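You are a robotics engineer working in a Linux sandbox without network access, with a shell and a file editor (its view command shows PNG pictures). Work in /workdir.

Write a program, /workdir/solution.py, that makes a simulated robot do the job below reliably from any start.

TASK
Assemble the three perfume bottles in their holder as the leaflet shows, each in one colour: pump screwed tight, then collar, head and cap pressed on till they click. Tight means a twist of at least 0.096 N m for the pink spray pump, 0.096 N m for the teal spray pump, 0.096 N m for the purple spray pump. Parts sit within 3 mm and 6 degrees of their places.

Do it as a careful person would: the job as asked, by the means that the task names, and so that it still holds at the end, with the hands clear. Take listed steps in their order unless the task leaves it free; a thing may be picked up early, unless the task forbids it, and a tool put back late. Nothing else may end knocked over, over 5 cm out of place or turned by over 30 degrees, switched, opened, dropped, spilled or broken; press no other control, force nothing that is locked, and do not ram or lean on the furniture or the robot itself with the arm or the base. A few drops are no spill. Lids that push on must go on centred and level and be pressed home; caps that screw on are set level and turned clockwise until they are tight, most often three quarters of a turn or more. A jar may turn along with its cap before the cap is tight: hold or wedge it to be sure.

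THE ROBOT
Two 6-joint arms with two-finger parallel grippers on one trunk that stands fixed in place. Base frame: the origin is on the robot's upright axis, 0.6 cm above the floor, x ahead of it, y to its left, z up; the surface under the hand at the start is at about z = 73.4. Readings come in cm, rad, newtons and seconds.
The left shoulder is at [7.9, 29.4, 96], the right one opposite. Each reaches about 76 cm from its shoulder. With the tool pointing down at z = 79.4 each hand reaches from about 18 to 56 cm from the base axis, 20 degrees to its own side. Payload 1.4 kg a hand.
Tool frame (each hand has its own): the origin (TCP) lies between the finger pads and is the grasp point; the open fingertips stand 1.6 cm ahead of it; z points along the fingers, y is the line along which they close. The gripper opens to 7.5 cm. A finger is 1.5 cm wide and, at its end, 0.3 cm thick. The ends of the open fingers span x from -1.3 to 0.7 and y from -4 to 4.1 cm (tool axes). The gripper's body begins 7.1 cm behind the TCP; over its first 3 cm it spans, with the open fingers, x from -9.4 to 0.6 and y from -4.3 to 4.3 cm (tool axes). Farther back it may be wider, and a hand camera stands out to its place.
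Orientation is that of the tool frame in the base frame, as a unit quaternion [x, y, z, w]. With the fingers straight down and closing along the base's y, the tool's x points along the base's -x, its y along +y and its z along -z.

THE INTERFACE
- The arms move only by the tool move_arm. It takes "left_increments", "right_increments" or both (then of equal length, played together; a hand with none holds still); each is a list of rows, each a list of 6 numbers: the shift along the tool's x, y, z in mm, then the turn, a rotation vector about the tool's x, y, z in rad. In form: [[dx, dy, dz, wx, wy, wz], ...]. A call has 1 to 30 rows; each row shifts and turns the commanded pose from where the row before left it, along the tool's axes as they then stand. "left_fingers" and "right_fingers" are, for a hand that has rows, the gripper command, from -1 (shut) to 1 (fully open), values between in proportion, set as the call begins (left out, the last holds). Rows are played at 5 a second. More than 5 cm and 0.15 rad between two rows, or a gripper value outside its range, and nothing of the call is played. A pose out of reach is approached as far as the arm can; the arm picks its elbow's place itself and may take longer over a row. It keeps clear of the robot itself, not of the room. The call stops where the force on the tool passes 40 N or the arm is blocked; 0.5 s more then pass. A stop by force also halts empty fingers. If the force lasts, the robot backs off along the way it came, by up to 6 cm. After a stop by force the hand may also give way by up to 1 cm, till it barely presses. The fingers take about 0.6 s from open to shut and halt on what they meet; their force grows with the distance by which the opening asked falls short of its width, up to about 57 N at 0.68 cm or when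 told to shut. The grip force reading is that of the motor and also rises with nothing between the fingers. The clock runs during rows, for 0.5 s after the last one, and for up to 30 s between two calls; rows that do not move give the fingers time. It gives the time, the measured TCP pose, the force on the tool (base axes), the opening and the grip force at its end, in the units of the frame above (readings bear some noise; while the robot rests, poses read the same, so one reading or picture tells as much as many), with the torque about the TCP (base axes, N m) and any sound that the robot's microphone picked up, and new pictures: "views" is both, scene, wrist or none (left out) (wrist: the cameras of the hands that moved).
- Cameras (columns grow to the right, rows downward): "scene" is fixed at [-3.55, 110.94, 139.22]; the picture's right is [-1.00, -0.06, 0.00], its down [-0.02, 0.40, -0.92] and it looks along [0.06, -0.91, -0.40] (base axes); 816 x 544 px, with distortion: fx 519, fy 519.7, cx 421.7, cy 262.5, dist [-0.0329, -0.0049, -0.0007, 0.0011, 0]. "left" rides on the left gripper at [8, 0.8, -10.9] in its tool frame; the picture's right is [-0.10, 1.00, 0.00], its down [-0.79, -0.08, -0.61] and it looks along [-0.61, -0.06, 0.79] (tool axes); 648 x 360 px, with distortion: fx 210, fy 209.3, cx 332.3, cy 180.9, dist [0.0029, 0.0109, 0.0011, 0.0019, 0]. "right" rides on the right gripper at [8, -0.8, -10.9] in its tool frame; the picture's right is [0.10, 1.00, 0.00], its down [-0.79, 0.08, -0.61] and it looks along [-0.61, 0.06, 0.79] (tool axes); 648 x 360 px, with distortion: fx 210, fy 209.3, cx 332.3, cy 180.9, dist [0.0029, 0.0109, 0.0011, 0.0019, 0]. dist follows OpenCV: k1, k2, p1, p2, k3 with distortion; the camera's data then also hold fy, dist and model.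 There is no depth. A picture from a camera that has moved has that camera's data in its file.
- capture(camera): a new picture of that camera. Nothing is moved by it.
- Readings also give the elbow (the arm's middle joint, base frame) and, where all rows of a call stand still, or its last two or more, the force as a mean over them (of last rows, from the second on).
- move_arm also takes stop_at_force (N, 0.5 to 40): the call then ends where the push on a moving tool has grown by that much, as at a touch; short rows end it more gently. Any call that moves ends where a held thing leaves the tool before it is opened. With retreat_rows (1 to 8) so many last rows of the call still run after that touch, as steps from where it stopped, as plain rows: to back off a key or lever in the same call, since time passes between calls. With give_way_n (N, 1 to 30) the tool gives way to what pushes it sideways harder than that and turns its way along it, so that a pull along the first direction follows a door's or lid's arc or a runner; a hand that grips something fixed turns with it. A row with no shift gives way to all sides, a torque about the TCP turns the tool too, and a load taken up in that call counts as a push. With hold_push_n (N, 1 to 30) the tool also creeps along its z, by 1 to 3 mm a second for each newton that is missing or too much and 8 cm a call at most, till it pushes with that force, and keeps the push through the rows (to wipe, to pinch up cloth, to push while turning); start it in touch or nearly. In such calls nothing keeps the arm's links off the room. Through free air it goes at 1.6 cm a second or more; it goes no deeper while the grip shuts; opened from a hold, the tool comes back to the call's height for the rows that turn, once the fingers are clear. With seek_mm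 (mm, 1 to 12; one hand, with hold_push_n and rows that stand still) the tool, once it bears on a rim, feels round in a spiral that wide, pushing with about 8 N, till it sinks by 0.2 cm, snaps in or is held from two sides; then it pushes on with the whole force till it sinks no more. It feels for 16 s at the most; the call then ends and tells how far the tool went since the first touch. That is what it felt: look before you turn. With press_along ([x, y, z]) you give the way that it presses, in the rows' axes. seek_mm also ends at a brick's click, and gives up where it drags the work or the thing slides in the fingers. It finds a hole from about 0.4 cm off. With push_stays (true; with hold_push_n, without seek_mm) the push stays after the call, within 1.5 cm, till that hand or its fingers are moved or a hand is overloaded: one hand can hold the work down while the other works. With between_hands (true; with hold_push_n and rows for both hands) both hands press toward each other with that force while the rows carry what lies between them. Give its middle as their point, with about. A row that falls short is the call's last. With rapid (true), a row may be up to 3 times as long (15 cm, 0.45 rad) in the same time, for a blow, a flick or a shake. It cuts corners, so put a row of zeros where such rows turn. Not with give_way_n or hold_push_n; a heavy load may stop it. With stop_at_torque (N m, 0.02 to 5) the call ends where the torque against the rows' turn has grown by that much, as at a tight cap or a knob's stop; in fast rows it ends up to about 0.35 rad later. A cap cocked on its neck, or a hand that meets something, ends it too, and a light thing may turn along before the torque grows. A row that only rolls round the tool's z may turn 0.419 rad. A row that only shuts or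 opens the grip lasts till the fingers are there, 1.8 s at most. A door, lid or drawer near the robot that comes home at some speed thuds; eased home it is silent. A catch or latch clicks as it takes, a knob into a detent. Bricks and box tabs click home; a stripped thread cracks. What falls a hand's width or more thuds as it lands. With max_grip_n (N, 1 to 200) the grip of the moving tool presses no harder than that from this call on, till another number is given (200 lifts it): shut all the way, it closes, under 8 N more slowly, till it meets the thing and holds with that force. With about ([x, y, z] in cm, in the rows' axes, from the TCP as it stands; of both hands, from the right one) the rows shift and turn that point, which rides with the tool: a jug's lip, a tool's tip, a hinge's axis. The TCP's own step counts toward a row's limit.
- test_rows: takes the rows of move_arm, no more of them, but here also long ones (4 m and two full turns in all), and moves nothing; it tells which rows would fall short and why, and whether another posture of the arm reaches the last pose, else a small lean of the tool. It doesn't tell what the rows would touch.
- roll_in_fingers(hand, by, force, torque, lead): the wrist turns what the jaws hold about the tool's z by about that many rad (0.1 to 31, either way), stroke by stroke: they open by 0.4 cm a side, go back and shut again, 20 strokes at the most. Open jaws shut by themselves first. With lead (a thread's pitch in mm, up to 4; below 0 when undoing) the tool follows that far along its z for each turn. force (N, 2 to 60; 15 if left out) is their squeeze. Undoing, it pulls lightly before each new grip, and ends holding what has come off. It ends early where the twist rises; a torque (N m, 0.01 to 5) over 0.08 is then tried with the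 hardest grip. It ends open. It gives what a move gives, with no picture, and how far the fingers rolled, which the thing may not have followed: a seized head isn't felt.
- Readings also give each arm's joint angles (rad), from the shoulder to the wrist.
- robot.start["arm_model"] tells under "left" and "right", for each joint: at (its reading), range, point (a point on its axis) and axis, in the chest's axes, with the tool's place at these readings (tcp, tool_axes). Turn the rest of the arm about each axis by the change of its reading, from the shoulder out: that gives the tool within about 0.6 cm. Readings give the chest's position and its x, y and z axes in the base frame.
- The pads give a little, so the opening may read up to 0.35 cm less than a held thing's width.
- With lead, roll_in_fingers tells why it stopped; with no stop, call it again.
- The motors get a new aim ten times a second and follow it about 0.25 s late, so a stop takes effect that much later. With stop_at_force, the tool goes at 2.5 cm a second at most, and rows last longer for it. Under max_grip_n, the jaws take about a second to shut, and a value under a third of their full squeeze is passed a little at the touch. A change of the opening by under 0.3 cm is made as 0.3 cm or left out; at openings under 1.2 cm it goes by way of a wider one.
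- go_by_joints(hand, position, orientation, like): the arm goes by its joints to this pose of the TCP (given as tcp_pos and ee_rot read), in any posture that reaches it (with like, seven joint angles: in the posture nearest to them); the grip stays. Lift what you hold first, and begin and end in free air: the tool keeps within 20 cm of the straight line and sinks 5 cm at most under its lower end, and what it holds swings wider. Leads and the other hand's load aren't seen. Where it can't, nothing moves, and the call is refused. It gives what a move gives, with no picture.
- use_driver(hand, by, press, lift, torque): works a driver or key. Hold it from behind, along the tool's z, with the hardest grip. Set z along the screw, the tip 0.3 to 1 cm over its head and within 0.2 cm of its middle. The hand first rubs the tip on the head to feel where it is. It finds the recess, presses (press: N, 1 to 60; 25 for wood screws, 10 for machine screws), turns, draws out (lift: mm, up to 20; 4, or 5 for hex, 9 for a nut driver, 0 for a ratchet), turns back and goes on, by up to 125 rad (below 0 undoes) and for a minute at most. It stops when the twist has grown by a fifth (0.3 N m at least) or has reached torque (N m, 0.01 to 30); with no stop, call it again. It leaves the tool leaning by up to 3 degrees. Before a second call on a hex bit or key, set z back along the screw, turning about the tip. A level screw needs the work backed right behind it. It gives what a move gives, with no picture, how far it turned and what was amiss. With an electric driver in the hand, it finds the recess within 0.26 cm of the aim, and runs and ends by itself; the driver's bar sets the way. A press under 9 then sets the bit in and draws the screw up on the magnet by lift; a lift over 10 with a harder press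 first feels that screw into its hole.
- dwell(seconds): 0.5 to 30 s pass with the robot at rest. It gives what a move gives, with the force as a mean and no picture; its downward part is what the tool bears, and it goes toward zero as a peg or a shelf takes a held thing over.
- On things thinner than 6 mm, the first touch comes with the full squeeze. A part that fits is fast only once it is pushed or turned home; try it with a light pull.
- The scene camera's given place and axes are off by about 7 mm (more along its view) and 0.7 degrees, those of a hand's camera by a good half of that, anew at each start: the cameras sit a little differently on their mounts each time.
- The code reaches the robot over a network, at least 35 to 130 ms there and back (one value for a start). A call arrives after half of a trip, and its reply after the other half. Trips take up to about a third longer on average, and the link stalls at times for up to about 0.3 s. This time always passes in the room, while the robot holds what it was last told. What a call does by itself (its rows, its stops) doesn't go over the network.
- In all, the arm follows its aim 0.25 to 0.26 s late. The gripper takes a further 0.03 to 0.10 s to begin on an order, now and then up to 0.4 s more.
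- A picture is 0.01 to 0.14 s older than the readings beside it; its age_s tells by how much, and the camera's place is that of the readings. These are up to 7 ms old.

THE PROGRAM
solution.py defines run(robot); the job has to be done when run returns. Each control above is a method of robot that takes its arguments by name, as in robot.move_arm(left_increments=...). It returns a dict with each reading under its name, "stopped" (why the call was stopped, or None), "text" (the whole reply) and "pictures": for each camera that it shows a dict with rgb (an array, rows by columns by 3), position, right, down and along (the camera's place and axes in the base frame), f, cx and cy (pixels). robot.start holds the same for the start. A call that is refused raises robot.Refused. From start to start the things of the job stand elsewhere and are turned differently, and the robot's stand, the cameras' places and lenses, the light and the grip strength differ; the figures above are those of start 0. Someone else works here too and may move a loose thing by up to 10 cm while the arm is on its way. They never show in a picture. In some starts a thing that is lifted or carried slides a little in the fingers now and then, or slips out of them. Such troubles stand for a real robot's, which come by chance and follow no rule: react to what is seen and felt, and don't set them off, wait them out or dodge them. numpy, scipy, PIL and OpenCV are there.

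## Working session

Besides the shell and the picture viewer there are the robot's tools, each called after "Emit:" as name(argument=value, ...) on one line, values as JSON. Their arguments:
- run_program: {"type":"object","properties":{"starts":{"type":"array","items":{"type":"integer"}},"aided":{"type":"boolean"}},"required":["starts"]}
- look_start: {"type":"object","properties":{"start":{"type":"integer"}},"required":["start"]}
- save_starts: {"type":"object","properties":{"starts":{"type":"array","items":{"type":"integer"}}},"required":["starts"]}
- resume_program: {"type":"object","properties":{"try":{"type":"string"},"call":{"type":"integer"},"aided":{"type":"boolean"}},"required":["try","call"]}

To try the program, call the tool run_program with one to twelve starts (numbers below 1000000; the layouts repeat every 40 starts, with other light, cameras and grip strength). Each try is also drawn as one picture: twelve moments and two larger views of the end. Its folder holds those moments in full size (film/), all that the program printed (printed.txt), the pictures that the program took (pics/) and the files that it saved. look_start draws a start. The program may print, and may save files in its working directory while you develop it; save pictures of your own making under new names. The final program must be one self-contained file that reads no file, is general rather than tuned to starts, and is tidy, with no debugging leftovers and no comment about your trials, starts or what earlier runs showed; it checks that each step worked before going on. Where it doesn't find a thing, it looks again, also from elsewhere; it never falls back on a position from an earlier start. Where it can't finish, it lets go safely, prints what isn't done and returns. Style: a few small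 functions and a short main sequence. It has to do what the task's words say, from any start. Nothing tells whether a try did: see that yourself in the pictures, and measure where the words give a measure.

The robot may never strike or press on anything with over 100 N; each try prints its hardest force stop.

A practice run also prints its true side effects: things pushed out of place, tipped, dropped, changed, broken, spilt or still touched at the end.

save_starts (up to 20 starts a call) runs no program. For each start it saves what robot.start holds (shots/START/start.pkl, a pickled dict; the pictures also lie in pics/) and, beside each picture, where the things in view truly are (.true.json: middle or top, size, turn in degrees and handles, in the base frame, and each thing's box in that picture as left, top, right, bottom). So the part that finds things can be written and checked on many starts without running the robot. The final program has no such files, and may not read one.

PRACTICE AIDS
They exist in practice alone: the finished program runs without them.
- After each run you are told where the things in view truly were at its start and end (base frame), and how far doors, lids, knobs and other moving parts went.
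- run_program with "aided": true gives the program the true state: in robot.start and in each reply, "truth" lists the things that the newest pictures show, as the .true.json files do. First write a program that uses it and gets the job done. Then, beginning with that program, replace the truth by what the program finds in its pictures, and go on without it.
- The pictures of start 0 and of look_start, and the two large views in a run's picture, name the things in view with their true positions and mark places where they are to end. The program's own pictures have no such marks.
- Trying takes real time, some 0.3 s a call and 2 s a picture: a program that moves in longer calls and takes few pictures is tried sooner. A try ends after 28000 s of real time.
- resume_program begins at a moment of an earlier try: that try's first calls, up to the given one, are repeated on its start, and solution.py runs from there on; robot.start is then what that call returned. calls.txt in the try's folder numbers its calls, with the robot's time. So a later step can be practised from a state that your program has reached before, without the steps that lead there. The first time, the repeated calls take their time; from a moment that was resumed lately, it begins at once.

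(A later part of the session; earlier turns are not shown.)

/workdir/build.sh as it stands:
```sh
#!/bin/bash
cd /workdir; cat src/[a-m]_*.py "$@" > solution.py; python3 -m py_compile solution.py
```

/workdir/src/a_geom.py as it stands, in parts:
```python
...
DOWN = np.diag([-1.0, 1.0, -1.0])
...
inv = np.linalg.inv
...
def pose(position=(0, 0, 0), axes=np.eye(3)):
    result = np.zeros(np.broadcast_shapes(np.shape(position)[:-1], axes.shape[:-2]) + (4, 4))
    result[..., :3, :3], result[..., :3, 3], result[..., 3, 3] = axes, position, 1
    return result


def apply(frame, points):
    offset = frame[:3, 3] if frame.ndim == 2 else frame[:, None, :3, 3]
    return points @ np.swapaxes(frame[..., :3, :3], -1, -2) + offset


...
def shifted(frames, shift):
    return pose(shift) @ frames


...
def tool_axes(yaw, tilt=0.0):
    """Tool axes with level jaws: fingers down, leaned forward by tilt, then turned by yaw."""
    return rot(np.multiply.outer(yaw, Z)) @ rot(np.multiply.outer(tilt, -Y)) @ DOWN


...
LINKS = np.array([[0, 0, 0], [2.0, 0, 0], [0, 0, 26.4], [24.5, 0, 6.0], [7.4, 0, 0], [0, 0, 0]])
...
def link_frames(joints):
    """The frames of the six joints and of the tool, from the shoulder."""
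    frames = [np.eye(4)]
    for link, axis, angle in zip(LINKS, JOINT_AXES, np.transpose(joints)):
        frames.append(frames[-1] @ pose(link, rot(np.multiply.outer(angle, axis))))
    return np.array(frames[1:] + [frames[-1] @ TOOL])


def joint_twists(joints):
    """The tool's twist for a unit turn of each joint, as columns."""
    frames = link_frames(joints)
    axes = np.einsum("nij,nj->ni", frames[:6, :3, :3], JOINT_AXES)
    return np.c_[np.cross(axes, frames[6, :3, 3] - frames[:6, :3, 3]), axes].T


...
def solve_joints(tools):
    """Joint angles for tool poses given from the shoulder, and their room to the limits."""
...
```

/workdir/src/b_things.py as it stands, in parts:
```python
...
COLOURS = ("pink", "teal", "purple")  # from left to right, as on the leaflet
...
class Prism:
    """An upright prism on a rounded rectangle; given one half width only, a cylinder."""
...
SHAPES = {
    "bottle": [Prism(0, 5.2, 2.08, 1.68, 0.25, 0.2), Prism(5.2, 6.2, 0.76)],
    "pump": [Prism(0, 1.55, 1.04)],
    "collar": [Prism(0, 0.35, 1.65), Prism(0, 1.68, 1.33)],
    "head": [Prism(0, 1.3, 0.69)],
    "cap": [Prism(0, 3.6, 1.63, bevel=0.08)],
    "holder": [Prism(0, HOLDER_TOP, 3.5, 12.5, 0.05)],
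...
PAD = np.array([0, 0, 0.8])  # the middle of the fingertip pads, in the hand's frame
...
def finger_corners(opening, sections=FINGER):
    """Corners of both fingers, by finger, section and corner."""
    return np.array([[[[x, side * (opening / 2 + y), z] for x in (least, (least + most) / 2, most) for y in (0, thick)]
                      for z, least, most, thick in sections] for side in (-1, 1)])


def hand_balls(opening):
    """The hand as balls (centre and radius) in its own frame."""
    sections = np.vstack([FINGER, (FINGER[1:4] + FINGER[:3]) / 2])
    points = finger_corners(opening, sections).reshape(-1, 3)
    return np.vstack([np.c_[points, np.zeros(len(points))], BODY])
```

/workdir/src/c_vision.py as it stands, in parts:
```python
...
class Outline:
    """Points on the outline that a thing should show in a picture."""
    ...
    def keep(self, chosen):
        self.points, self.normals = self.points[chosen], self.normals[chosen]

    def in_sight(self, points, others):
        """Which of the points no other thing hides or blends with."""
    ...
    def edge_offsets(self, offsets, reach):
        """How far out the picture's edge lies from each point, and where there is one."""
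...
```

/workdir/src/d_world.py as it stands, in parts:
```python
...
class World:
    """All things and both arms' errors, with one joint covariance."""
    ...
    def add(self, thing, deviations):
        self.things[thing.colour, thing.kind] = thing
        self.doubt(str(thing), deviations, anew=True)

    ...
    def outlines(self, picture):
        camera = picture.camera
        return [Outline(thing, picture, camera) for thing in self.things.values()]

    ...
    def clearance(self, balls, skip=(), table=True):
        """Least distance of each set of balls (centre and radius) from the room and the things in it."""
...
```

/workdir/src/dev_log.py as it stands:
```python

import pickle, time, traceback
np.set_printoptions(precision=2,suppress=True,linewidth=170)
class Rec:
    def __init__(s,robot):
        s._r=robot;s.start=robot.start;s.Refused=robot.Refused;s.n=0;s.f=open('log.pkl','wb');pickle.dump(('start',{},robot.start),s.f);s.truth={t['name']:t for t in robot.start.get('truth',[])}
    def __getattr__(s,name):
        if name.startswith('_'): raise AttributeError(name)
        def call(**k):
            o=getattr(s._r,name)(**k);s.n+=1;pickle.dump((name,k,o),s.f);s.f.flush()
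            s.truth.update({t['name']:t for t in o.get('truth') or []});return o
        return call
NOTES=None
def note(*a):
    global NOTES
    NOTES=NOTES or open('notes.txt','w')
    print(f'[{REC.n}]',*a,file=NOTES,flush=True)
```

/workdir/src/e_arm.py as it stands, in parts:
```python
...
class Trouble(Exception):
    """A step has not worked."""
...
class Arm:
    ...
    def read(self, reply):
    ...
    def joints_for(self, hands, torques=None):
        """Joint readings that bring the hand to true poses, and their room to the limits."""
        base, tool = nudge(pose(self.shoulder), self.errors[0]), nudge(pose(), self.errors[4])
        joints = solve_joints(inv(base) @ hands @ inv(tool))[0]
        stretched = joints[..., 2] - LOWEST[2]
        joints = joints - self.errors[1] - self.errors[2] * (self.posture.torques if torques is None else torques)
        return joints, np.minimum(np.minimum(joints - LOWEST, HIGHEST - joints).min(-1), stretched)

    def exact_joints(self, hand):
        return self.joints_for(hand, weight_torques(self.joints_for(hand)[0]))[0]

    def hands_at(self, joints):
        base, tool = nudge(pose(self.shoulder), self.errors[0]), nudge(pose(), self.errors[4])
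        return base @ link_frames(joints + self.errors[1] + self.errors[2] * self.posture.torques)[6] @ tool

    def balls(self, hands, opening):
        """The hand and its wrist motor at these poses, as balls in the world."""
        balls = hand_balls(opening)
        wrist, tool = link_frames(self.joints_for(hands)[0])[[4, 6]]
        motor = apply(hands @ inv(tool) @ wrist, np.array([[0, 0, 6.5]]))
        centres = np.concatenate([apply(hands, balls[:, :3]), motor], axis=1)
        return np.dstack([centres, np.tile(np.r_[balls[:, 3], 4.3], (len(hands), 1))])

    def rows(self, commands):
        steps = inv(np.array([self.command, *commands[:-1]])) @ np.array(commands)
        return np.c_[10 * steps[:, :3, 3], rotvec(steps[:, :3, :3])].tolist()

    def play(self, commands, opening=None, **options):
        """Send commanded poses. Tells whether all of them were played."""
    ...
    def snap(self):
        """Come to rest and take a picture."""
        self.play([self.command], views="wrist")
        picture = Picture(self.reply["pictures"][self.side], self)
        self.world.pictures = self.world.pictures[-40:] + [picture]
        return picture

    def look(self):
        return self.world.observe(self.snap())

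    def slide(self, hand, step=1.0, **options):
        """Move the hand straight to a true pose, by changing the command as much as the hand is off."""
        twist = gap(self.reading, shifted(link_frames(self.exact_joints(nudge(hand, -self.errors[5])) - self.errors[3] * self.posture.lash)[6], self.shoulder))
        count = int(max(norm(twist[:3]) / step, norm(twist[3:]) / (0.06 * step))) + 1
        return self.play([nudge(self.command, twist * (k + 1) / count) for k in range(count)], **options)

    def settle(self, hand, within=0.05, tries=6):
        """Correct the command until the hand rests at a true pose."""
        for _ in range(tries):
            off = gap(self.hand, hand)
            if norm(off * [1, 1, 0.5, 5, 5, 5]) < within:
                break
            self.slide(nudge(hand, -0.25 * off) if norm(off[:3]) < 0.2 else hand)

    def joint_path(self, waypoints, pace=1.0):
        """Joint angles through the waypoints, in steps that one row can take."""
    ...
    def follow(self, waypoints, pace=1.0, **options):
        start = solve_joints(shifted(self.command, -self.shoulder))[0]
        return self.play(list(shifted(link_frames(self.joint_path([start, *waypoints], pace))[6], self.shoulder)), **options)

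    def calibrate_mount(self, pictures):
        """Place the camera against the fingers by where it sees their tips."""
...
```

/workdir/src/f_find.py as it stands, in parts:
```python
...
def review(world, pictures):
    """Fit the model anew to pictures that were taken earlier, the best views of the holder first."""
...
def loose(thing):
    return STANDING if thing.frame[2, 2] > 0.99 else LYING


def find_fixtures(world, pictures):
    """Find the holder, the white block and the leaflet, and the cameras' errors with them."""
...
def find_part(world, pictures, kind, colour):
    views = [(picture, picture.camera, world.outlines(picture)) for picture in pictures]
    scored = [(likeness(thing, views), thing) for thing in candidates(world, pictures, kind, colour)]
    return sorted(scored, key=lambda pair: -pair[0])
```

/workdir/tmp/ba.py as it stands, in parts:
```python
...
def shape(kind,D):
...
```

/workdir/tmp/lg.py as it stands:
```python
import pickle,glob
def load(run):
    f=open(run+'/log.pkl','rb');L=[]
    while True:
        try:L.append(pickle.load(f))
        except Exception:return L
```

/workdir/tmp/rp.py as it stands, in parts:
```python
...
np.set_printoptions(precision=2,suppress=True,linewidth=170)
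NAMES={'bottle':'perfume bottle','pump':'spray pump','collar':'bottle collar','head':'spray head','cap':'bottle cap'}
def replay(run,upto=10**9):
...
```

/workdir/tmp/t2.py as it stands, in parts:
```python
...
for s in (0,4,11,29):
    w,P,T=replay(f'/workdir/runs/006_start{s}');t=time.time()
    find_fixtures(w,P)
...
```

View /workdir/tmp/a.png

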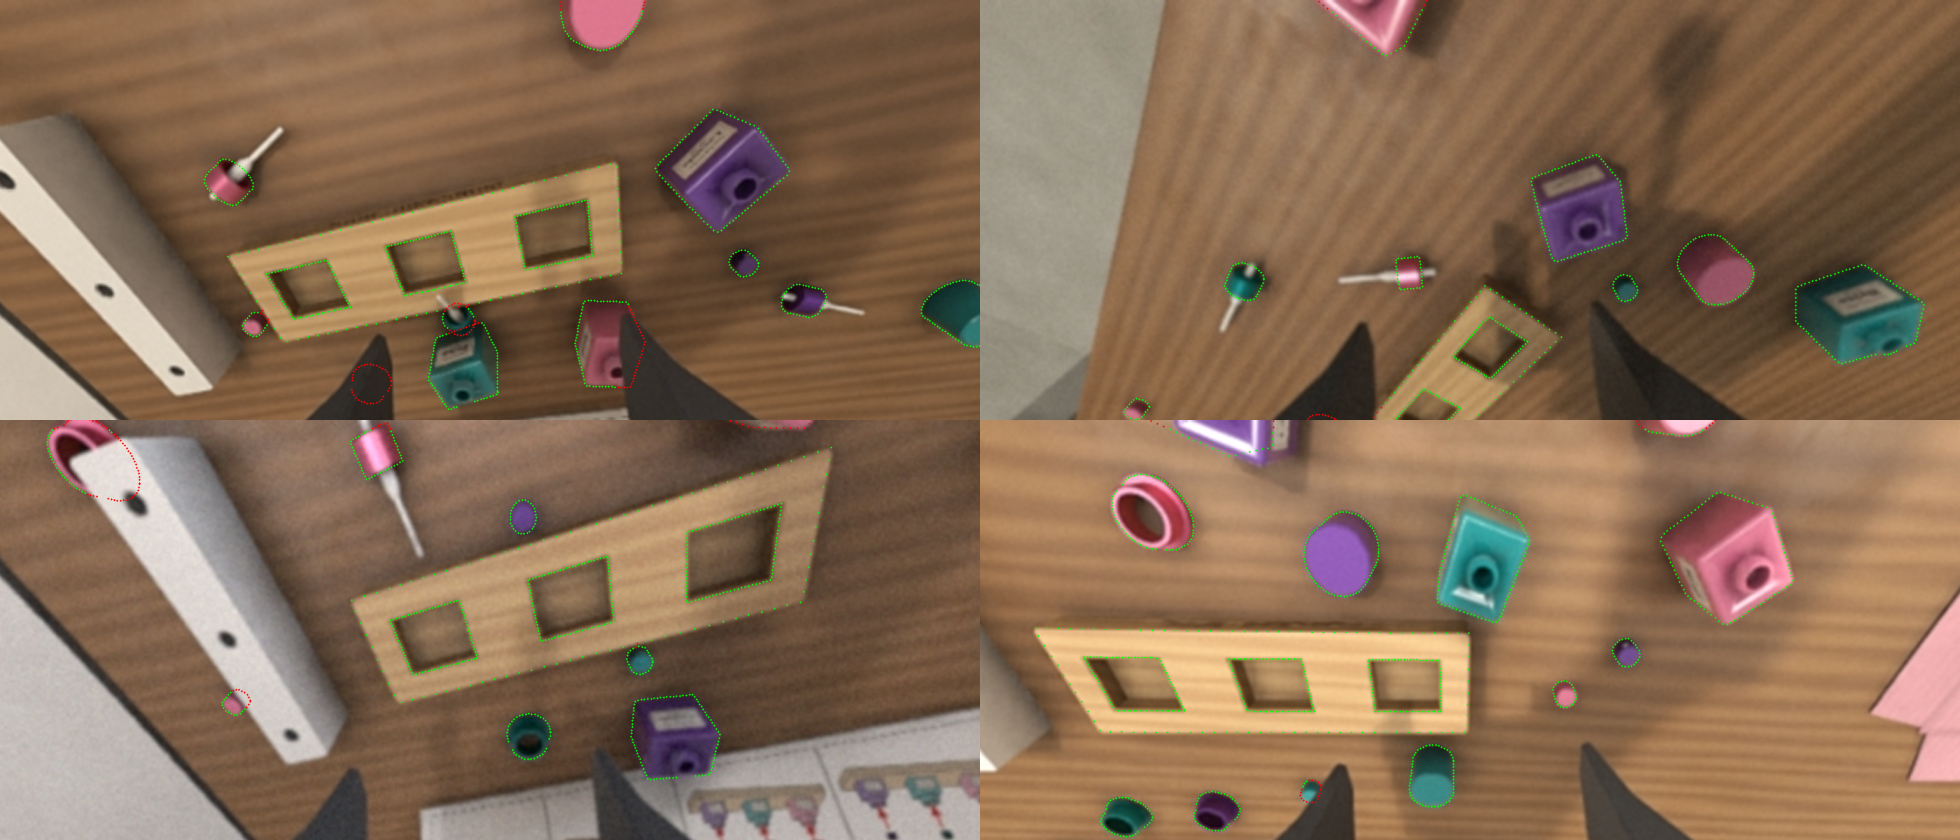

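```bash
cd /workdir/tmp && export OMP_NUM_THREADS=1 && cat > t3.py <<'E'
from rp import *
from scipy.optimize import minimize
W=[]
for s in (0,4,11,29):
    w,P,T=replay(f'/workdir/runs/006_start{s}')
    find_fixtures(w,P)
    for k in ('bottle','cap','collar','pump','head'):
        for c in COLOURS:
            R=find_part(w,P,k,c)
            if R and R[0][0]>.4:w.add(R[0][1],loose(R[0][1]))
            else: print(s,k,c,T[c+' '+NAMES[k]]['centre'],[(round(a,2),b.middle) for a,b in R])
    review(w,P);review(w,P);W.append((w,P))
def res(kind,prisms):
    r=[]
    for w,P in W:
        for t in w.things.values():
            if t.kind==kind:t.prisms=prisms
        for p in P:
            if not hasattr(p,'O'):p.O=w.outlines(p)
            for o in p.O:
                if o.thing.kind==kind and o.range<36:
                    o=Outline(o.thing,p,o.camera);o.keep(o.in_sight(o.points,p.O))
                    if len(o.points)>20:
                        off,f=o.edge_offsets(np.zeros(len(o.points)),2);r.append((off[f],f.mean(),o.thing.colour))
    return r
def cost(r):
    x=np.concatenate([a for a,_,_ in r]);return np.mean(np.log1p((x/.4)**2))
for kind,mk,x0 in [('bottle',lambda x:[Prism(0,x[0],x[1],x[2],abs(x[3]),abs(x[4])),Prism(x[0],6.2,.76)],[5.2,2.08,1.68,.25,.2]),('pump',lambda x:[Prism(x[0],x[1],x[2])],[0,1.55,1.04]),('cap',lambda x:[Prism(0,x[0],x[1],bevel=.08)],[3.6,1.63]),('head',lambda x:[Prism(0,x[0],x[1])],[1.3,.69]),('collar',lambda x:[Prism(0,x[0],x[1]),Prism(0,x[2],x[3])],[.35,1.65,1.68,1.33])]:
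    x0=np.array(x0);c0=cost(res(kind,mk(x0)))
    o=minimize(lambda x:cost(res(kind,mk(x))),x0,method='Nelder-Mead',options=dict(maxfev=25*len(x0),initial_simplex=np.vstack([x0,x0+.06*np.eye(len(x0))])))
    r=res(kind,mk(o.x));print(kind,c0,o.fun,o.x.round(3).tolist(),{c:np.round([np.median(np.concatenate([a for a,_,k in r if k==c])),np.mean([f for a,f,k in r if k==c])],2) for c in COLOURS})
E
time python3 t3.py
```

```text
11 cap purple [16.6, 46.6, 74.9] [(np.float64(0.31), array([23.49, -9.38,  1.8 ])), (np.float64(0.29), array([ 23.41, -10.99,   1.8 ])), (np.float64(0.25), array([47.57, 19.25,  1.8 ])), (np.float64(0.19), array([17.78, 46.16,  1.8 ])), (np.float64(0.12), array([18.88,  9.42,  1.8 ])), (np.float64(0.05), array([18.76,  8.48,  1.8 ]))]
bottle 0.939645768048983 0.8885373411392595 [5.204, 2.064, 1.67, 0.28, 0.227] {'pink': array([-0.16,  0.81]), 'teal': array([-0.22,  0.8 ]), 'purple': array([0.13, 0.71])}
pump 1.1381087582911236 0.9357049074632722 [0.024, 1.462, 1.002] {'pink': array([-0.19,  0.85]), 'teal': array([0.06, 0.95]), 'purple': array([0.24, 0.95])}
cap 0.7690317061119459 0.7492061263697236 [3.544, 1.644] {'pink': array([-0.11,  0.89]), 'teal': array([-0.1 ,  0.98]), 'purple': array([0.09, 0.92])}
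head 0.8825576497919523 0.7627748660290131 [1.289, 0.659] {'pink': array([-0.16,  1.  ]), 'teal': array([-0.18,  1.  ]), 'purple': array([0.25, 1.  ])}
collar 0.7618964683844873 0.6539046163172537 [0.409, 1.667, 1.578, 1.409] {'pink': array([-0.2 ,  0.98]), 'teal': array([-0.14,  1.  ]), 'purple': array([0.22, 1.  ])}
real	0m48.945s
user	0m48.788s
sys	0m0.554s
```

```bash
cd /workdir && export OMP_NUM_THREADS=1 && python3 - <<'E'
p='src/b_things.py';s=open(p).read()
s=s.replace('Prism(0, 5.2, 2.08, 1.68, 0.25, 0.2)','Prism(0, 5.2, 2.08, 1.68, 0.28, 0.22)').replace('"pump": [Prism(0, 1.55, 1.04)]','"pump": [Prism(0, 1.5, 1.03)]').replace('Prism(0, 1.68, 1.33)','Prism(0, 1.65, 1.4, bevel=0.1)').replace('Prism(0, 1.3, 0.69)','Prism(0, 1.3, 0.68)').replace('1.63, bevel=0.08','1.64, bevel=0.1')
open(p,'w').write(s)
p='src/e_arm.py';s=open(p).read()
a=s.index('    def balls');b=s.index('    def rows')
s=s[:a]+'''    def balls(self, hands, opening):
        """The hand, its wrist motor and its forearm at these poses, as balls in the world."""
        balls = hand_balls(opening)
        elbow, wrist, tool = link_frames(self.joints_for(hands)[0])[[2, 4, 6]]
        shoulder = hands @ inv(tool)
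        centres = np.hstack([apply(hands, balls[:, :3]), apply(shoulder @ wrist, np.array([6.5 * Z])),
                             apply(shoulder @ elbow, np.linspace(LINKS[3], [6, 0, 6], 4))])
        return np.dstack([centres, np.tile(np.r_[balls[:, 3], [4.3] * 5], (len(hands), 1))])

'''+s[b:]
open(p,'w').write(s)
E
cat > src/g_plan.py <<'E'


# ---------------------------------------------------------------- planning

TILTS = np.radians(np.arange(-66, 67, 6))
GRIP_HEIGHT = {"bottle": 3.8, "pump": 0.85, "collar": 1.2, "head": 0.9, "cap": 2.2}  # of the pads on a part
TIP_HEIGHT = {"bottle": 2.5, "pump": -0.1, "collar": 0.5, "head": 0.2, "cap": 1.0}  # the least for the fingertips
JAW_ROOM = 0.55  # between each open jaw and the part
TRAVEL_HEIGHT = 17.0


def grips(thing):
    """Hand poses in a part's frame, by yaw and tilt, and the part's width between the jaws."""
    yaws = np.arange(4) * np.pi / 2 if thing.kind == "bottle" else np.arange(36) * np.pi / 18
    axes = tool_axes(yaws)[:, None] @ DOWN @ tool_axes(0.0, TILTS)
    drop = ((finger_corners(0)[0].reshape(-1, 3) - PAD) @ axes[0, :, 2].T).min(0)
    heights = np.maximum(GRIP_HEIGHT[thing.kind], TIP_HEIGHT[thing.kind] - np.maximum(drop, -1))
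    return pose(np.outer(heights, Z) - axes @ PAD, axes)


def width(thing, grip):
    prism = thing.prisms[0 if thing.kind == "bottle" else -1]
    return 2 * prism.half[int(abs(grip[1, 1]) > 0.7)]


def rate(world, arm, hands, opening, skip, rises=(0, 2, 5, 9)):
    """How well the arm can come down to each pose from above; below zero if it can't."""
    flat = hands.reshape(-1, 4, 4)
    scores = np.ones(len(flat))
    for rise in rises:
        scores = np.minimum(scores, (arm.joints_for(shifted(flat, rise * Z))[1] - 0.06) / 0.3)
    for rise in rises:
        live = np.flatnonzero(scores > 0)
        if len(live):
            balls = arm.balls(shifted(flat[live], rise * Z), opening)
            is_tip = np.arange(balls.shape[1]) < 0
            is_tip[:len(hand_balls(0))] = hand_balls(0)[:, 2] > -1
            room = np.minimum(world.clearance(balls[:, is_tip], skip, table=False) - 0.1,
                              world.clearance(balls[:, ~is_tip], skip) - 0.4)
            scores[live] = np.minimum(scores[live], np.where(balls[:, is_tip, 2].min(1) > 0.03, room, -1))
    return scores.reshape(hands.shape[:-2])


def is_free(world, arm, waypoints, margin):
    hands = arm.hands_at(arm.joint_path(waypoints, 0.6))
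    balls = arm.balls(hands, arm.opening)
    if arm.held:
        points = apply(hands @ arm.held.place, arm.held.skin)
        balls = np.hstack([balls, np.pad(points, ((0, 0), (0, 0), (0, 1)))])
    room = world.clearance(balls)
    steps = 0.2 * np.arange(len(room))
    return (room > np.minimum(margin, np.minimum(room[0] + steps, room[-1] + steps[::-1]) - 0.3)).all()


def travel(world, arm, hand):
    """Take the hand to a pose through free air, by way of another posture if need be."""
    start, end = arm.posture.joints, arm.exact_joints(hand)
    ways = [[start, end]]
    for share in (0.3, 0.6, 1.0):
        raised = [joints + share * (np.r_[joints[0], 0.1, -0.25, 1.3, 0, joints[5]] - joints) for joints in (start, end)]
        ways += [[start, np.mean(raised, axis=0), end], [start, *raised, end]]
    for way in ways:
        if is_free(world, arm, way, 2.5):
            if not arm.follow(way[1:]):
                raise Trouble(f"the {arm.side} arm was stopped on its way")
            return
    raise Trouble(f"the {arm.side} arm has no free way")
E
cat > src/x_common.py <<'E'
NAMES={'bottle':'perfume bottle','pump':'spray pump','collar':'bottle collar','head':'spray head','cap':'bottle cap'}
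def park(a):
    sg=np.sign(a.shoulder[1]);a.follow([a.joints_for(pose([27,sg*42,23],tool_axes(sg*.4,.1)))[0]])
def dev_survey(w):
    for a in w.arms: park(a)
    for a,sg in zip(w.arms,(1,-1)):
        P=[]
        for x,y,z,yaw,tilt in[(28,38,20,0,-.2),(27,22,20,-.3,-.25),(26,4,18,-.3,-.15),(33,6,19,-1.2,0),(38,10,18,0,0),(38,20,18,.8,0),(40,30,18,-1.2,0),(40,32,18,-.2,0)]:
            a.follow([a.joints_for(pose([x,sg*y,z],tool_axes(sg*yaw,tilt)))[0]]);P.append(a.snap())
        a.calibrate_mount(P);park(a)
    P=w.pictures
    find_fixtures(w,P)
    for k in ('bottle','cap','collar','pump','head'):
        for c in COLOURS:
            R=find_part(w,P,k,c)
            if R and R[0][0]>.4:w.add(R[0][1],loose(R[0][1]))
    review(w,P);review(w,P)
def save(w,name):
    R=[a.robot for a in w.arms];P=w.pictures;w.pictures=[]
    for a in w.arms:a.robot=None
    import sys,types,__main__
    d=dict(cov=w.covariance,slots={(k.side if isinstance(k,Arm) else k):v for k,v in w.slots.items()},
      arms=[{k:(v if k not in('world','posture','held') else None) for k,v in vars(a).items()}|{'pj':a.posture.joints,'pl':a.posture.lash} for a in w.arms],
      things=[(t.kind,t.colour,t.place,t.arm and t.arm.side) for t in w.things.values()])
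    pickle.dump(d,open(f'w_{REC.n}.pkl','wb'));note('saved',name)
    for a,r in zip(w.arms,R):a.robot=r
    w.pictures=P
def rep(a):
    r=a.reply;return f"open {a.opening} grip {r[a.side+'_finger_force']} F {a.force} M {a.moment} stop {r['stopped']} "+str({k:v for k,v in r.items() if not k.startswith(('left_','right_','chest','time','text','pict','truth','stopped'))})
E
cat > src/x_exp1.py <<'E'
def run(robot):
    global REC
    REC=robot=Rec(robot)
    w=World(robot);dev_survey(w)
    for a,sg in zip(w.arms,(1,-1)):
      for yaw,tilt in ((0,0),(.9,.5)):
        pts=np.array([[x,sg*y,1.55] for x in range(26,46,2) for y in range(0,22,2)])
        H=pose(pts,tool_axes(-sg*yaw,tilt));sc=rate(w,a,H,4,())+.1*np.minimum(w.clearance(a.balls(H,1),table=False),5);h=H[sc.argmax()];note(sc.max(),h[:3,3])
        travel(w,a,shifted(h,14*Z));a.play([a.command]*3,opening=0);a.look()
        a.slide(shifted(h,3*Z),2);a.look();a.slide(shifted(h,.7*Z));a.look();a.settle(shifted(h,.6*Z));a.look()
        for i in range(16):
            ok=a.play([shifted(a.command,-(.15 if i<10 else .3)*Z)]*2)
            b=a.hand.copy()
            if i%3==0:a.look()
            qc=solve_joints(shifted(a.command,-a.shoulder))[0]
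            tau=joint_twists(a.posture.joints).T@np.r_[a.force/100,a.moment]
            note('tip',apply(a.hand,finger_corners(0)[0,0])[:,2].min().round(2),a.hand[:3,3],'F',a.force,'dq',(qc-a.posture.joints)*100,'tau',tau)
            if not ok:break
        a.slide(shifted(h,14*Z),2)
      park(a)
E
./build.sh src/dev_log.py src/x_common.py src/x_exp1.py
```

```text
(no output)
```

Emit:
run_program(starts=[2], aided=true)

```text
start 2: the program crashed; ended at 74 s after 37 calls; force stops 0; side effects: none; picture: runs/007_start2/film.png
truly, at the start (base frame, cm): pink perfume bottle middle [22.6, 12.3, 77.3], turned -91.0 degrees; teal perfume bottle middle [28.0, 37.2, 77.3], turned 146.0 degrees; purple perfume bottle middle [41.5, 36.4, 77.3], turned -109.0 degrees; pink spray pump middle [27.8, -4.5, 75.2], turned 5.0 degrees; pink bottle collar middle [19.5, -4.2, 75.0], turned 81.0 degrees; pink spray head middle [30.9, 29.3, 74.8], turned 42.0 degrees; pink bottle cap middle [39.2, 17.6, 76.0], turned -38.0 degrees; teal spray pump middle [24.1, -13.1, 75.2], turned -94.0 degrees; teal bottle collar middle [28.6, 6.4, 75.0], turned 91.0 degrees; teal spray head middle [22.4, 20.9, 74.8], turned -130.0 degrees; teal bottle cap middle [43.3, 7.0, 76.0], turned -157.0 degrees; purple spray pump middle [22.7, -26.8, 75.2], turned -49.0 degrees; purple bottle collar middle [43.0, -16.1, 75.0], turned 101.0 degrees; purple spray head middle [38.1, 25.5, 74.8], turned -20.0 degrees; purple bottle cap middle [43.0, 1.4, 76.0], turned -9.0 degrees; perfume bottles leaflet middle [62.0, -6.1, 87.4], turned -96.0 degrees
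truly, at the end (base frame, cm): pink perfume bottle middle [22.6, 12.3, 77.3], turned -91.0 degrees; teal perfume bottle middle [28.0, 37.2, 77.3], turned 146.0 degrees; purple perfume bottle middle [41.5, 36.4, 77.3], turned -109.0 degrees; pink spray pump middle [27.8, -4.5, 75.2], turned 5.0 degrees; pink spray head middle [30.9, 29.3, 74.8], turned 42.0 degrees; pink bottle cap middle [39.2, 17.6, 76.0], turned -38.0 degrees; teal spray pump middle [24.1, -13.1, 75.2], turned -94.0 degrees; teal bottle collar middle [28.6, 6.4, 75.0], turned 91.0 degrees; teal spray head middle [22.4, 20.9, 74.8], turned -130.0 degrees; teal bottle cap middle [43.3, 7.0, 76.0], turned -157.0 degrees; purple spray pump middle [22.7, -26.8, 75.2], turned -49.0 degrees; purple bottle collar middle [43.0, -16.1, 75.0], turned 101.0 degrees; purple spray head middle [38.1, 25.5, 74.8], turned -20.0 degrees; purple bottle cap middle [43.0, 1.4, 76.0], turned -9.0 degrees; perfume bottles leaflet middle [62.0, -6.1, 87.4], turned -96.0 degrees; pink blusher middle [26.6, -64.8, 74.6], turned -93.0 degrees
truly, parts that move: pink gift box lid flap turns from 90 (shut) to 0 (open) degrees: 0 at the start, 0 to 0 on the way, 0 at the end; pink gift box right lid wing turns from 90 (shut) to 0 (open) degrees: 0 at the start, 0 to 0 on the way, 0 at the end
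Traceback (most recent call last):
  File "solution.py", line 1065, in run
    travel(w,a,shifted(h,14*Z));a.play([a.command]*3,opening=0);a.look()
    ~~~~~~^^^^^^^^^^^^^^^^^^^^^
  File "solution.py", line 1008, in travel
    raise Trouble(f"the {arm.side} arm was stopped on its way")
<run_path>.Trouble: the left arm was stopped on its way
```

```bash
cd /workdir && cat runs/007_start2/notes.txt | tr -s ' '
```

```text
[36] -0.5786810359595858 [44. 0. 1.55]
```

```bash
cd /workdir && sed -i 's/sc=rate(w,a,H,4,())+/sc=rate(w,a,shifted(H,.3*Z),4,())*5+/' src/x_exp1.py && ./build.sh src/dev_log.py src/x_common.py src/x_exp1.py
```

```text
(no output)
```

Emit:
run_program(starts=[2], aided=true)

```text
start 2: the program ran to its end; ended at 223 s after 173 calls; force stops 1, the hardest at 45 N; side effects: none; picture: runs/008_start2/film.png
truly, at the start (base frame, cm): pink perfume bottle middle [22.6, 12.3, 77.3], turned -91.0 degrees; teal perfume bottle middle [28.0, 37.2, 77.3], turned 146.0 degrees; purple perfume bottle middle [41.5, 36.4, 77.3], turned -109.0 degrees; pink spray pump middle [27.8, -4.5, 75.2], turned 5.0 degrees; pink bottle collar middle [19.5, -4.2, 75.0], turned 81.0 degrees; pink spray head middle [30.9, 29.3, 74.8], turned 42.0 degrees; pink bottle cap middle [39.2, 17.6, 76.0], turned -38.0 degrees; teal spray pump middle [24.1, -13.1, 75.2], turned -94.0 degrees; teal bottle collar middle [28.6, 6.4, 75.0], turned 91.0 degrees; teal spray head middle [22.4, 20.9, 74.8], turned -130.0 degrees; teal bottle cap middle [43.3, 7.0, 76.0], turned -157.0 degrees; purple spray pump middle [22.7, -26.8, 75.2], turned -49.0 degrees; purple bottle collar middle [43.0, -16.1, 75.0], turned 101.0 degrees; purple spray head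 middle [38.1, 25.5, 74.8], turned -20.0 degrees; purple bottle cap middle [43.0, 1.4, 76.0], turned -9.0 degrees; perfume bottles leaflet middle [62.0, -6.1, 87.4], turned -96.0 degrees
truly, at the end (base frame, cm): pink perfume bottle middle [22.6, 12.3, 77.3], turned -91.0 degrees; teal perfume bottle middle [28.0, 37.2, 77.3], turned 146.0 degrees; purple perfume bottle middle [41.5, 36.4, 77.3], turned -109.0 degrees; pink spray pump middle [27.8, -4.5, 75.2], turned 5.0 degrees; pink spray head middle [30.9, 29.3, 74.8], turned 42.0 degrees; pink bottle cap middle [39.2, 17.6, 76.0], turned -38.0 degrees; teal spray pump middle [24.1, -13.1, 75.2], turned -94.0 degrees; teal bottle collar middle [28.6, 6.4, 75.0], turned 91.0 degrees; teal spray head middle [22.4, 20.9, 74.8], turned -130.0 degrees; teal bottle cap middle [43.3, 7.0, 76.0], turned -157.0 degrees; purple spray pump middle [22.7, -26.8, 75.2], turned -49.0 degrees; purple bottle collar middle [43.0, -16.1, 75.0], turned 101.0 degrees; purple spray head middle [38.1, 25.5, 74.8], turned -20.0 degrees; purple bottle cap middle [43.0, 1.4, 76.0], turned -9.0 degrees; pink gift box lid flap middle [35.4, 45.4, 74.3], turned to 0.0 degrees (shut 90.0, open 0.0); pink gift box right lid wing middle [26.1, 54.0, 74.3], turned to 0.0 degrees (shut 90.0, open 0.0)
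truly, parts that move: pink gift box lid flap turns from 90 (shut) to 0 (open) degrees: 0 at the start, 0 to 0 on the way, 0 at the end; pink gift box right lid wing turns from 90 (shut) to 0 (open) degrees: 0 at the start, 0 to 0 on the way, 0 at the end
```

```bash
cd /workdir && cat runs/008_start2/notes.txt | tr -s ' '
```

```text
[36] 5.330886110544865 [30. 20. 1.55]
[47] tip 0.42 [30.02 19.99 1.97] F [ 0.5 -0.3 0.8] dq [-0.37 0.6 0.37 -0.13 -0.17 0.09] tau [-0.02 -0.26 -0.29 -0.05 -0.04 -0.01]
[48] tip 0.21 [30.02 19.99 1.76] F [-0.1 -0.8 0.9] dq [-0.48 0.26 0.54 -0.16 -0.1 -0.02] tau [-0.24 -0.22 -0.15 0.03 -0.11 -0.01]
[49] tip 0.14 [29.96 20.02 1.69] F [-0.2 0.6 3.7] dq [-0.26 0.71 0.25 -0.32 -0.11 -0. ] tau [ 0.14 -0.83 -0.29 0.23 -0.01 0.01]
[51] tip 0.14 [29.95 20.02 1.69] F [-0.8 0.6 3.5] dq [-0.23 1.18 0.35 -0.89 -0.11 0.03] tau [ 0.1 -0.64 0.01 0.38 -0.03 -0.01]
[52] tip 0.12 [29.96 20.03 1.67] F [-1.2 0.1 3.7] dq [-0.17 1.59 0.45 -1.4 -0.11 -0.11] tau [-0.13 -0.67 0.06 0.42 -0.1 0.03]
[53] tip 0.12 [29.97 20.03 1.67] F [-0.8 1.2 5.4] dq [-0.11 2.06 0.56 -1.98 -0.11 -0.05] tau [ 0.2 -1.12 -0.19 0.45 0.03 0.06]
[55] tip 0.13 [29.96 20.02 1.68] F [-1.4 1. 6.6] dq [ 0.02 2.42 0.68 -2.45 -0.11 0.07] tau [ 0.08 -1.31 -0.11 0.62 0.02 0.06]
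[56] tip 0.12 [29.95 20.02 1.67] F [-2. 2.3 9.6] dq [ 0.03 2.9 0.7 -2.96 -0.11 0.09] tau [ 0.36 -1.86 -0.06 0.96 0.12 0.1 ]
[57] tip 0.11 [29.95 20.01 1.66] F [-1.5 1. 8.6] dq [-0.05 3.36 0.77 -3.49 -0.11 0.01] tau [ 0.06 -1.8 -0.33 0.7 -0.01 0.07]
[59] tip 0.13 [29.96 20.02 1.69] F [-1.7 1.3 9.7] dq [-0.12 3.82 0.84 -4.02 -0.11 -0.06] tau [ 0.14 -2.03 -0.35 0.79 -0.02 0.06]
[60] tip 0.1 [29.94 20.02 1.65] F [-3.1 1.5 13.6] dq [-0.23 4.78 0.84 -4.98 -0.11 -0.17] tau [ 0.11 -2.71 -0.23 1.26 -0.09 0.01]
[61] tip 0.09 [29.94 20.02 1.64] F [-2.3 2.9 16.3] dq [-0.23 5.76 0.94 -6.05 -0.11 -0.17] tau [ 0.51 -3.45 -0.7 1.28 0.13 0.09]
[63] tip 0.13 [29.96 20.02 1.68] F [-2.4 1.9 18.1] dq [-0.13 6.27 1.7 -7.96 -0.1 -0.08] tau [ 0.25 -3.96 -1.02 1.29 0. 0.05]
[64] tip 0.11 [29.98 20.01 1.66] F [-1.3 0.9 20.9] dq [-0.15 6.89 2.33 -9.65 -0.16 -0.1 ] tau [ 0.12 -4.8 -1.81 1.22 -0.15 0. ]
[65] tip 0.08 [29.99 20.01 1.64] F [-2.7 1.2 23.7] dq [ -0.23 7.5 2.9 -11.28 -0.22 0.02] tau [ 0.08 -5.34 -1.64 1.56 -0.19 -0.01]
[67] tip 0.13 [29.98 20.01 1.69] F [-2.7 1.2 26.5] dq [ -0.38 8.4 3. -12.41 0.03 -0.14] tau [ 0.06 -6.04 -1.99 1.66 -0.27 0. ]
[68] 5.468077311688289 [30. 20. 1.55]
[81] tip 0.51 [30.09 20.01 2.14] F [0.1 0.3 0.3] dq [-0.12 0.08 -0.35 1.09 0.43 -0.02] tau [ 0.13 -0.04 -0.03 0.01 0.07 -0.04]
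[82] tip 0.31 [30.08 20.04 1.94] F [-0.1 -1.4 2.7] dq [-0.23 -0.19 -0.24 0.98 0.42 -0.08] tau [-0.34 -0.62 -0.55 -0.16 -0.27 -0.07]
[83] tip 0.15 [30.07 20.05 1.77] F [0.7 0.4 0.8] dq [-0.01 -0.15 -0.52 1.47 0.42 -0.1 ] tau [ 0.17 -0.26 -0.36 -0.14 0.06 0.01]
[85] tip 0.11 [30.09 20. 1.73] F [-0.2 -0.8 4.4] dq [-0.1 0.35 -0.35 0.83 0.43 -0. ] tau [-0.24 -1.08 -0.83 -0.3 -0.27 -0.02]
[86] tip 0.1 [30.09 20.01 1.72] F [-2.1 0.9 6.5] dq [-0.01 1.08 -0.27 0.04 0.39 0.09] tau [ 0.01 -1.09 -0.12 0.13 -0.12 -0.05]
[87] tip 0.09 [30.09 20.01 1.71] F [-3.6 1.9 7.9] dq [-0.1 1.8 -0.15 -0.82 0.43 -0. ] tau [ 0.13 -1.16 0.34 0.37 -0.03 -0.07]
[89] tip 0.1 [30.09 20. 1.72] F [-5.1 1.9 12.3] dq [-0.09 2.47 -0.05 -1.58 0.35 0.27] tau [-0.06 -1.89 0.25 0.46 -0.25 -0.11]
[90] tip 0.09 [30.09 20.01 1.71] F [-6.8 4.1 15.3] dq [ 0.13 3.22 -0.01 -2.33 0.33 0.22] tau [ 0.3 -2.17 0.73 0.78 -0.05 -0.09]
[91] tip 0.09 [30.04 19.96 1.71] F [-6.6 4.1 18.1] dq [-0.14 3.99 0.08 -3.29 0.83 0.05] tau [ 0.24 -2.9 0.12 0.54 -0.15 -0.02]
[93] tip 0.1 [30.09 20.01 1.72] F [-7.2 4.5 22.8] dq [-0.25 4.69 0.18 -4.1 1.04 0.17] tau [ 0.29 -3.86 -0.37 0.44 -0.24 -0.05]
[94] tip 0.07 [30.09 20.01 1.69] F [-9.4 5.5 28.9] dq [-0.25 6.14 0.32 -5.68 1.04 0.17] tau [ 0.32 -4.81 -0.33 0.64 -0.3 -0.1 ]
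[95] tip -0.15 [29.94 20.06 1.47] F [-9.6 6.1 33.3] dq [-0.18 6.82 0.47 -7.33 0.9 0.18] tau [ 0.42 -5.73 -0.81 0.49 -0.3 -0.07]
[97] tip 0.12 [30. 20.07 1.74] F [-1.4 1.1 5. ] dq [-0.07 -0.04 0.07 -0.05 0.03 -0.06] tau [ 0.14 -0.8 -0.08 0.14 -0.05 -0.06]
[99] 5.233434779115402 [42. -8. 1.55]
[115] tip 0.61 [42.06 -7.91 2.17] F [ 0.9 0.4 -0.4] dq [-0.55 -0.15 -2.42 1.51 -0.24 -0.36] tau [-0.1 -0.03 -0.27 -0.25 -0. 0.06]
[116] tip 0.5 [42.1 -7.9 2.05] F [ 1.2 0.8 -0.2] dq [-0.58 0.2 -2.86 2.06 -0.23 -0.39] tau [ 0.04 -0.21 -0.48 -0.36 0.01 0.01]
[117] tip 0.46 [42.14 -7.88 2.02] F [ 1.2 0.4 -0.3] dq [-0.49 0.48 -2.84 2.03 -0.32 -0.1 ] tau [-0.15 -0.12 -0.38 -0.31 -0.05 0.05]
[119] tip 0.44 [42.15 -7.87 2. ] F [-1.6 -0.6 0.1] dq [-0.54 0.66 -2.63 1.64 -0.31 -0.16] tau [0.11 0.33 0.62 0.45 0.05 0.01]
[120] tip 0.38 [42.2 -7.83 1.94] F [-4.2 -0.9 1. ] dq [-0.51 0.83 -2.54 1.65 -0.4 -0.33] tau [ 0.59 0.38 1.24 1. 0.21 -0.01]
[121] tip 0.33 [42.23 -7.83 1.89] F [ 0.4 -0.6 1.4] dq [-0.53 1.08 -2.55 1.58 -0.31 -0.15] tau [-0.32 -0.57 -0.28 0.05 -0.08 -0.01]
[123] tip 0.21 [42.27 -7.8 1.77] F [ 0.8 -0.5 0.6] dq [-0.45 1.27 -2.78 1.89 -0.39 -0.27] tau [-0.36 -0.34 -0.28 -0.09 -0.08 -0.02]
[124] tip 0.07 [42.25 -7.82 1.63] F [-1. -0.9 2.7] dq [-0.43 0.97 -2.24 1.21 -0.4 -0.26] tau [-0.13 -0.84 -0.06 0.39 0.02 -0.01]
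[125] tip 0.07 [42.25 -7.82 1.62] F [0. 0.6 3.8] dq [-0.45 1.24 -2.11 0.81 -0.4 -0.27] tau [ 0.17 -1.6 -0.82 0.06 0.19 0.08]
[127] tip 0.08 [42.23 -7.83 1.64] F [-0.5 -0.2 3.8] dq [-0.45 1.51 -2.02 0.45 -0.4 -0.27] tau [ 0.01 -1.5 -0.6 0.2 0.08 0.03]
[128] tip 0.06 [42.23 -7.83 1.62] F [-1.2 -0.8 3.8] dq [-0.45 2.05 -1.85 -0.27 -0.4 -0.27] tau [-0.07 -1.23 -0.2 0.49 0.05 0.02]
[129] tip 0.04 [42.24 -7.84 1.6 ] F [-1.9 -0.6 4.3] dq [-0.41 2.61 -1.7 -0.97 -0.4 -0.23] tau [ 0.23 -1.34 -0.11 0.63 0.11 -0.04]
[131] tip 0.08 [42.23 -7.83 1.64] F [-1.5 -2.2 5.8] dq [-0.44 3.26 -1.77 -1.55 -0.4 -0.26] tau [-0.49 -1.87 -0.26 0.77 -0.09 -0.06]
[132] tip 0.06 [42.23 -7.84 1.62] F [-2.8 -1.4 6. ] dq [-0.45 3.83 -1.61 -2.29 -0.4 -0.07] tau [ 0.09 -1.8 -0.03 0.96 0.12 -0.02]
[133] tip 0.02 [42.22 -7.83 1.58] F [-3.1 -2.1 6.9] dq [-0.38 4.31 -1.39 -3.07 -0.67 -0.01] tau [-0.08 -2.01 0.04 1.17 0.13 -0.06]
[135] tip 0.08 [42.25 -7.83 1.63] F [-2.4 -1. 9.3] dq [-0.39 4.36 -0.22 -4.74 -0.68 -0.01] tau [ 0.18 -3.24 -0.83 0.97 0.22 -0.03]
[136] 5.197736245735342 [28. 0. 1.55]
[151] tip 0.51 [28.02 -0.04 2.14] F [-0.3 -0.9 -1.1] dq [-0.76 -0.33 -1.54 0.69 0.12 -0.64] tau [-0.12 0.61 0.68 0.33 -0.06 -0.01]
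[152] tip 0.53 [28.05 -0. 2.15] F [ 0.8 -0.8 0.2] dq [-0.82 0.23 -1.71 0.81 0.18 -0.79] tau [-0.4 -0.02 0.05 0.04 -0.18 -0.07]
[153] tip 0.42 [28.09 0.06 2.05] F [-0.3 -1.3 2.1] dq [-0.8 0.14 -1.44 0.63 0.17 -0.77] tau [-0.19 -0.5 0.04 0.13 -0.1 -0.04]
[155] tip 0.22 [28.1 0.07 1.84] F [ 0.1 -0.2 0.5] dq [-0.76 0.04 -1.53 0.82 0.15 -0.74] tau [-0.08 -0.12 -0.03 0.02 -0.03 -0. ]
[156] tip 0.17 [28.13 0.09 1.8 ] F [ 0.1 -0.1 0. ] dq [-0.9 0.32 -1.48 0.66 0.31 -0.83] tau [-0.06 0.04 0.04 0.04 -0.05 -0.01]
[157] tip 0.09 [28.16 0.14 1.72] F [ 1.3 0.9 -0.7] dq [-1.15 0.44 -1.32 0.54 0.48 -0.85] tau [-0.16 0.03 -0.41 -0.22 -0.06 -0.05]
[159] tip 0.07 [28.14 0.13 1.69] F [-0.4 -1. 2.6] dq [-0.84 0.82 -1.33 0.18 0.37 -0.76] tau [-0.09 -0.7 -0.13 0.05 -0.07 -0.04]
[160] tip 0.05 [28.14 0.14 1.68] F [-2.1 -3.2 6.1] dq [-0.88 1.19 -1.06 -0.62 0.3 -0.81] tau [-0.08 -1.46 0.2 0.36 -0.02 -0. ]
[161] tip 0.04 [28.14 0.13 1.66] F [-3.2 -2.4 5.7] dq [-0.84 1.72 -1.2 -0.84 0.37 -0.76] tau [ 0.44 -1.32 0.28 0.38 0.22 0.07]
[163] tip 0.07 [28.14 0.12 1.69] F [-2.3 -1.9 7.8] dq [-0.9 2.13 -0.96 -1.66 0.31 -0.83] tau [ 0.28 -2.2 -0.55 0.06 0.12 0.02]
[164] tip 0.06 [28.14 0.11 1.69] F [-2.3 -4.1 11.6] dq [-0.86 3.2 -1.05 -2.48 0.38 -0.78] tau [-0.22 -3.14 -0.6 0.23 -0.02 0.02]
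[165] tip 0.04 [28.14 0.12 1.66] F [-3.9 -4.4 13.6] dq [-0.92 4.06 -0.78 -3.78 0.32 -0.85] tau [ 0.21 -3.69 -0.61 0.27 0.1 0.03]
[167] tip 0.07 [28.14 0.12 1.69] F [-5.6 -6. 15.8] dq [-0.85 5.09 -0.91 -4.5 0.37 -0.76] tau [ 0.36 -4. -0.11 0.64 0.21 0.08]
[168] tip 0.04 [28.16 0.1 1.66] F [-6.1 -7.4 18.7] dq [-1.07 6.01 -0.79 -5.63 0.65 -0.91] tau [ 0.24 -4.65 -0.06 0.84 0.09 -0.01]
[169] tip 0.0 [28.15 0.1 1.62] F [-5.7 -7.4 22.9] dq [-1.18 6.95 -0.75 -6.61 0.71 -1. ] tau [ 0.12 -6.12 -1.05 0.52 0.03 -0.03]
[171] tip 0.07 [28.14 0.13 1.69] F [-6.5 -9.8 24.6] dq [-0.88 7.97 -0.74 -7.63 0.61 -0.92] tau [-0.21 -6.35 -0.51 0.83 -0.05 -0.01]
```

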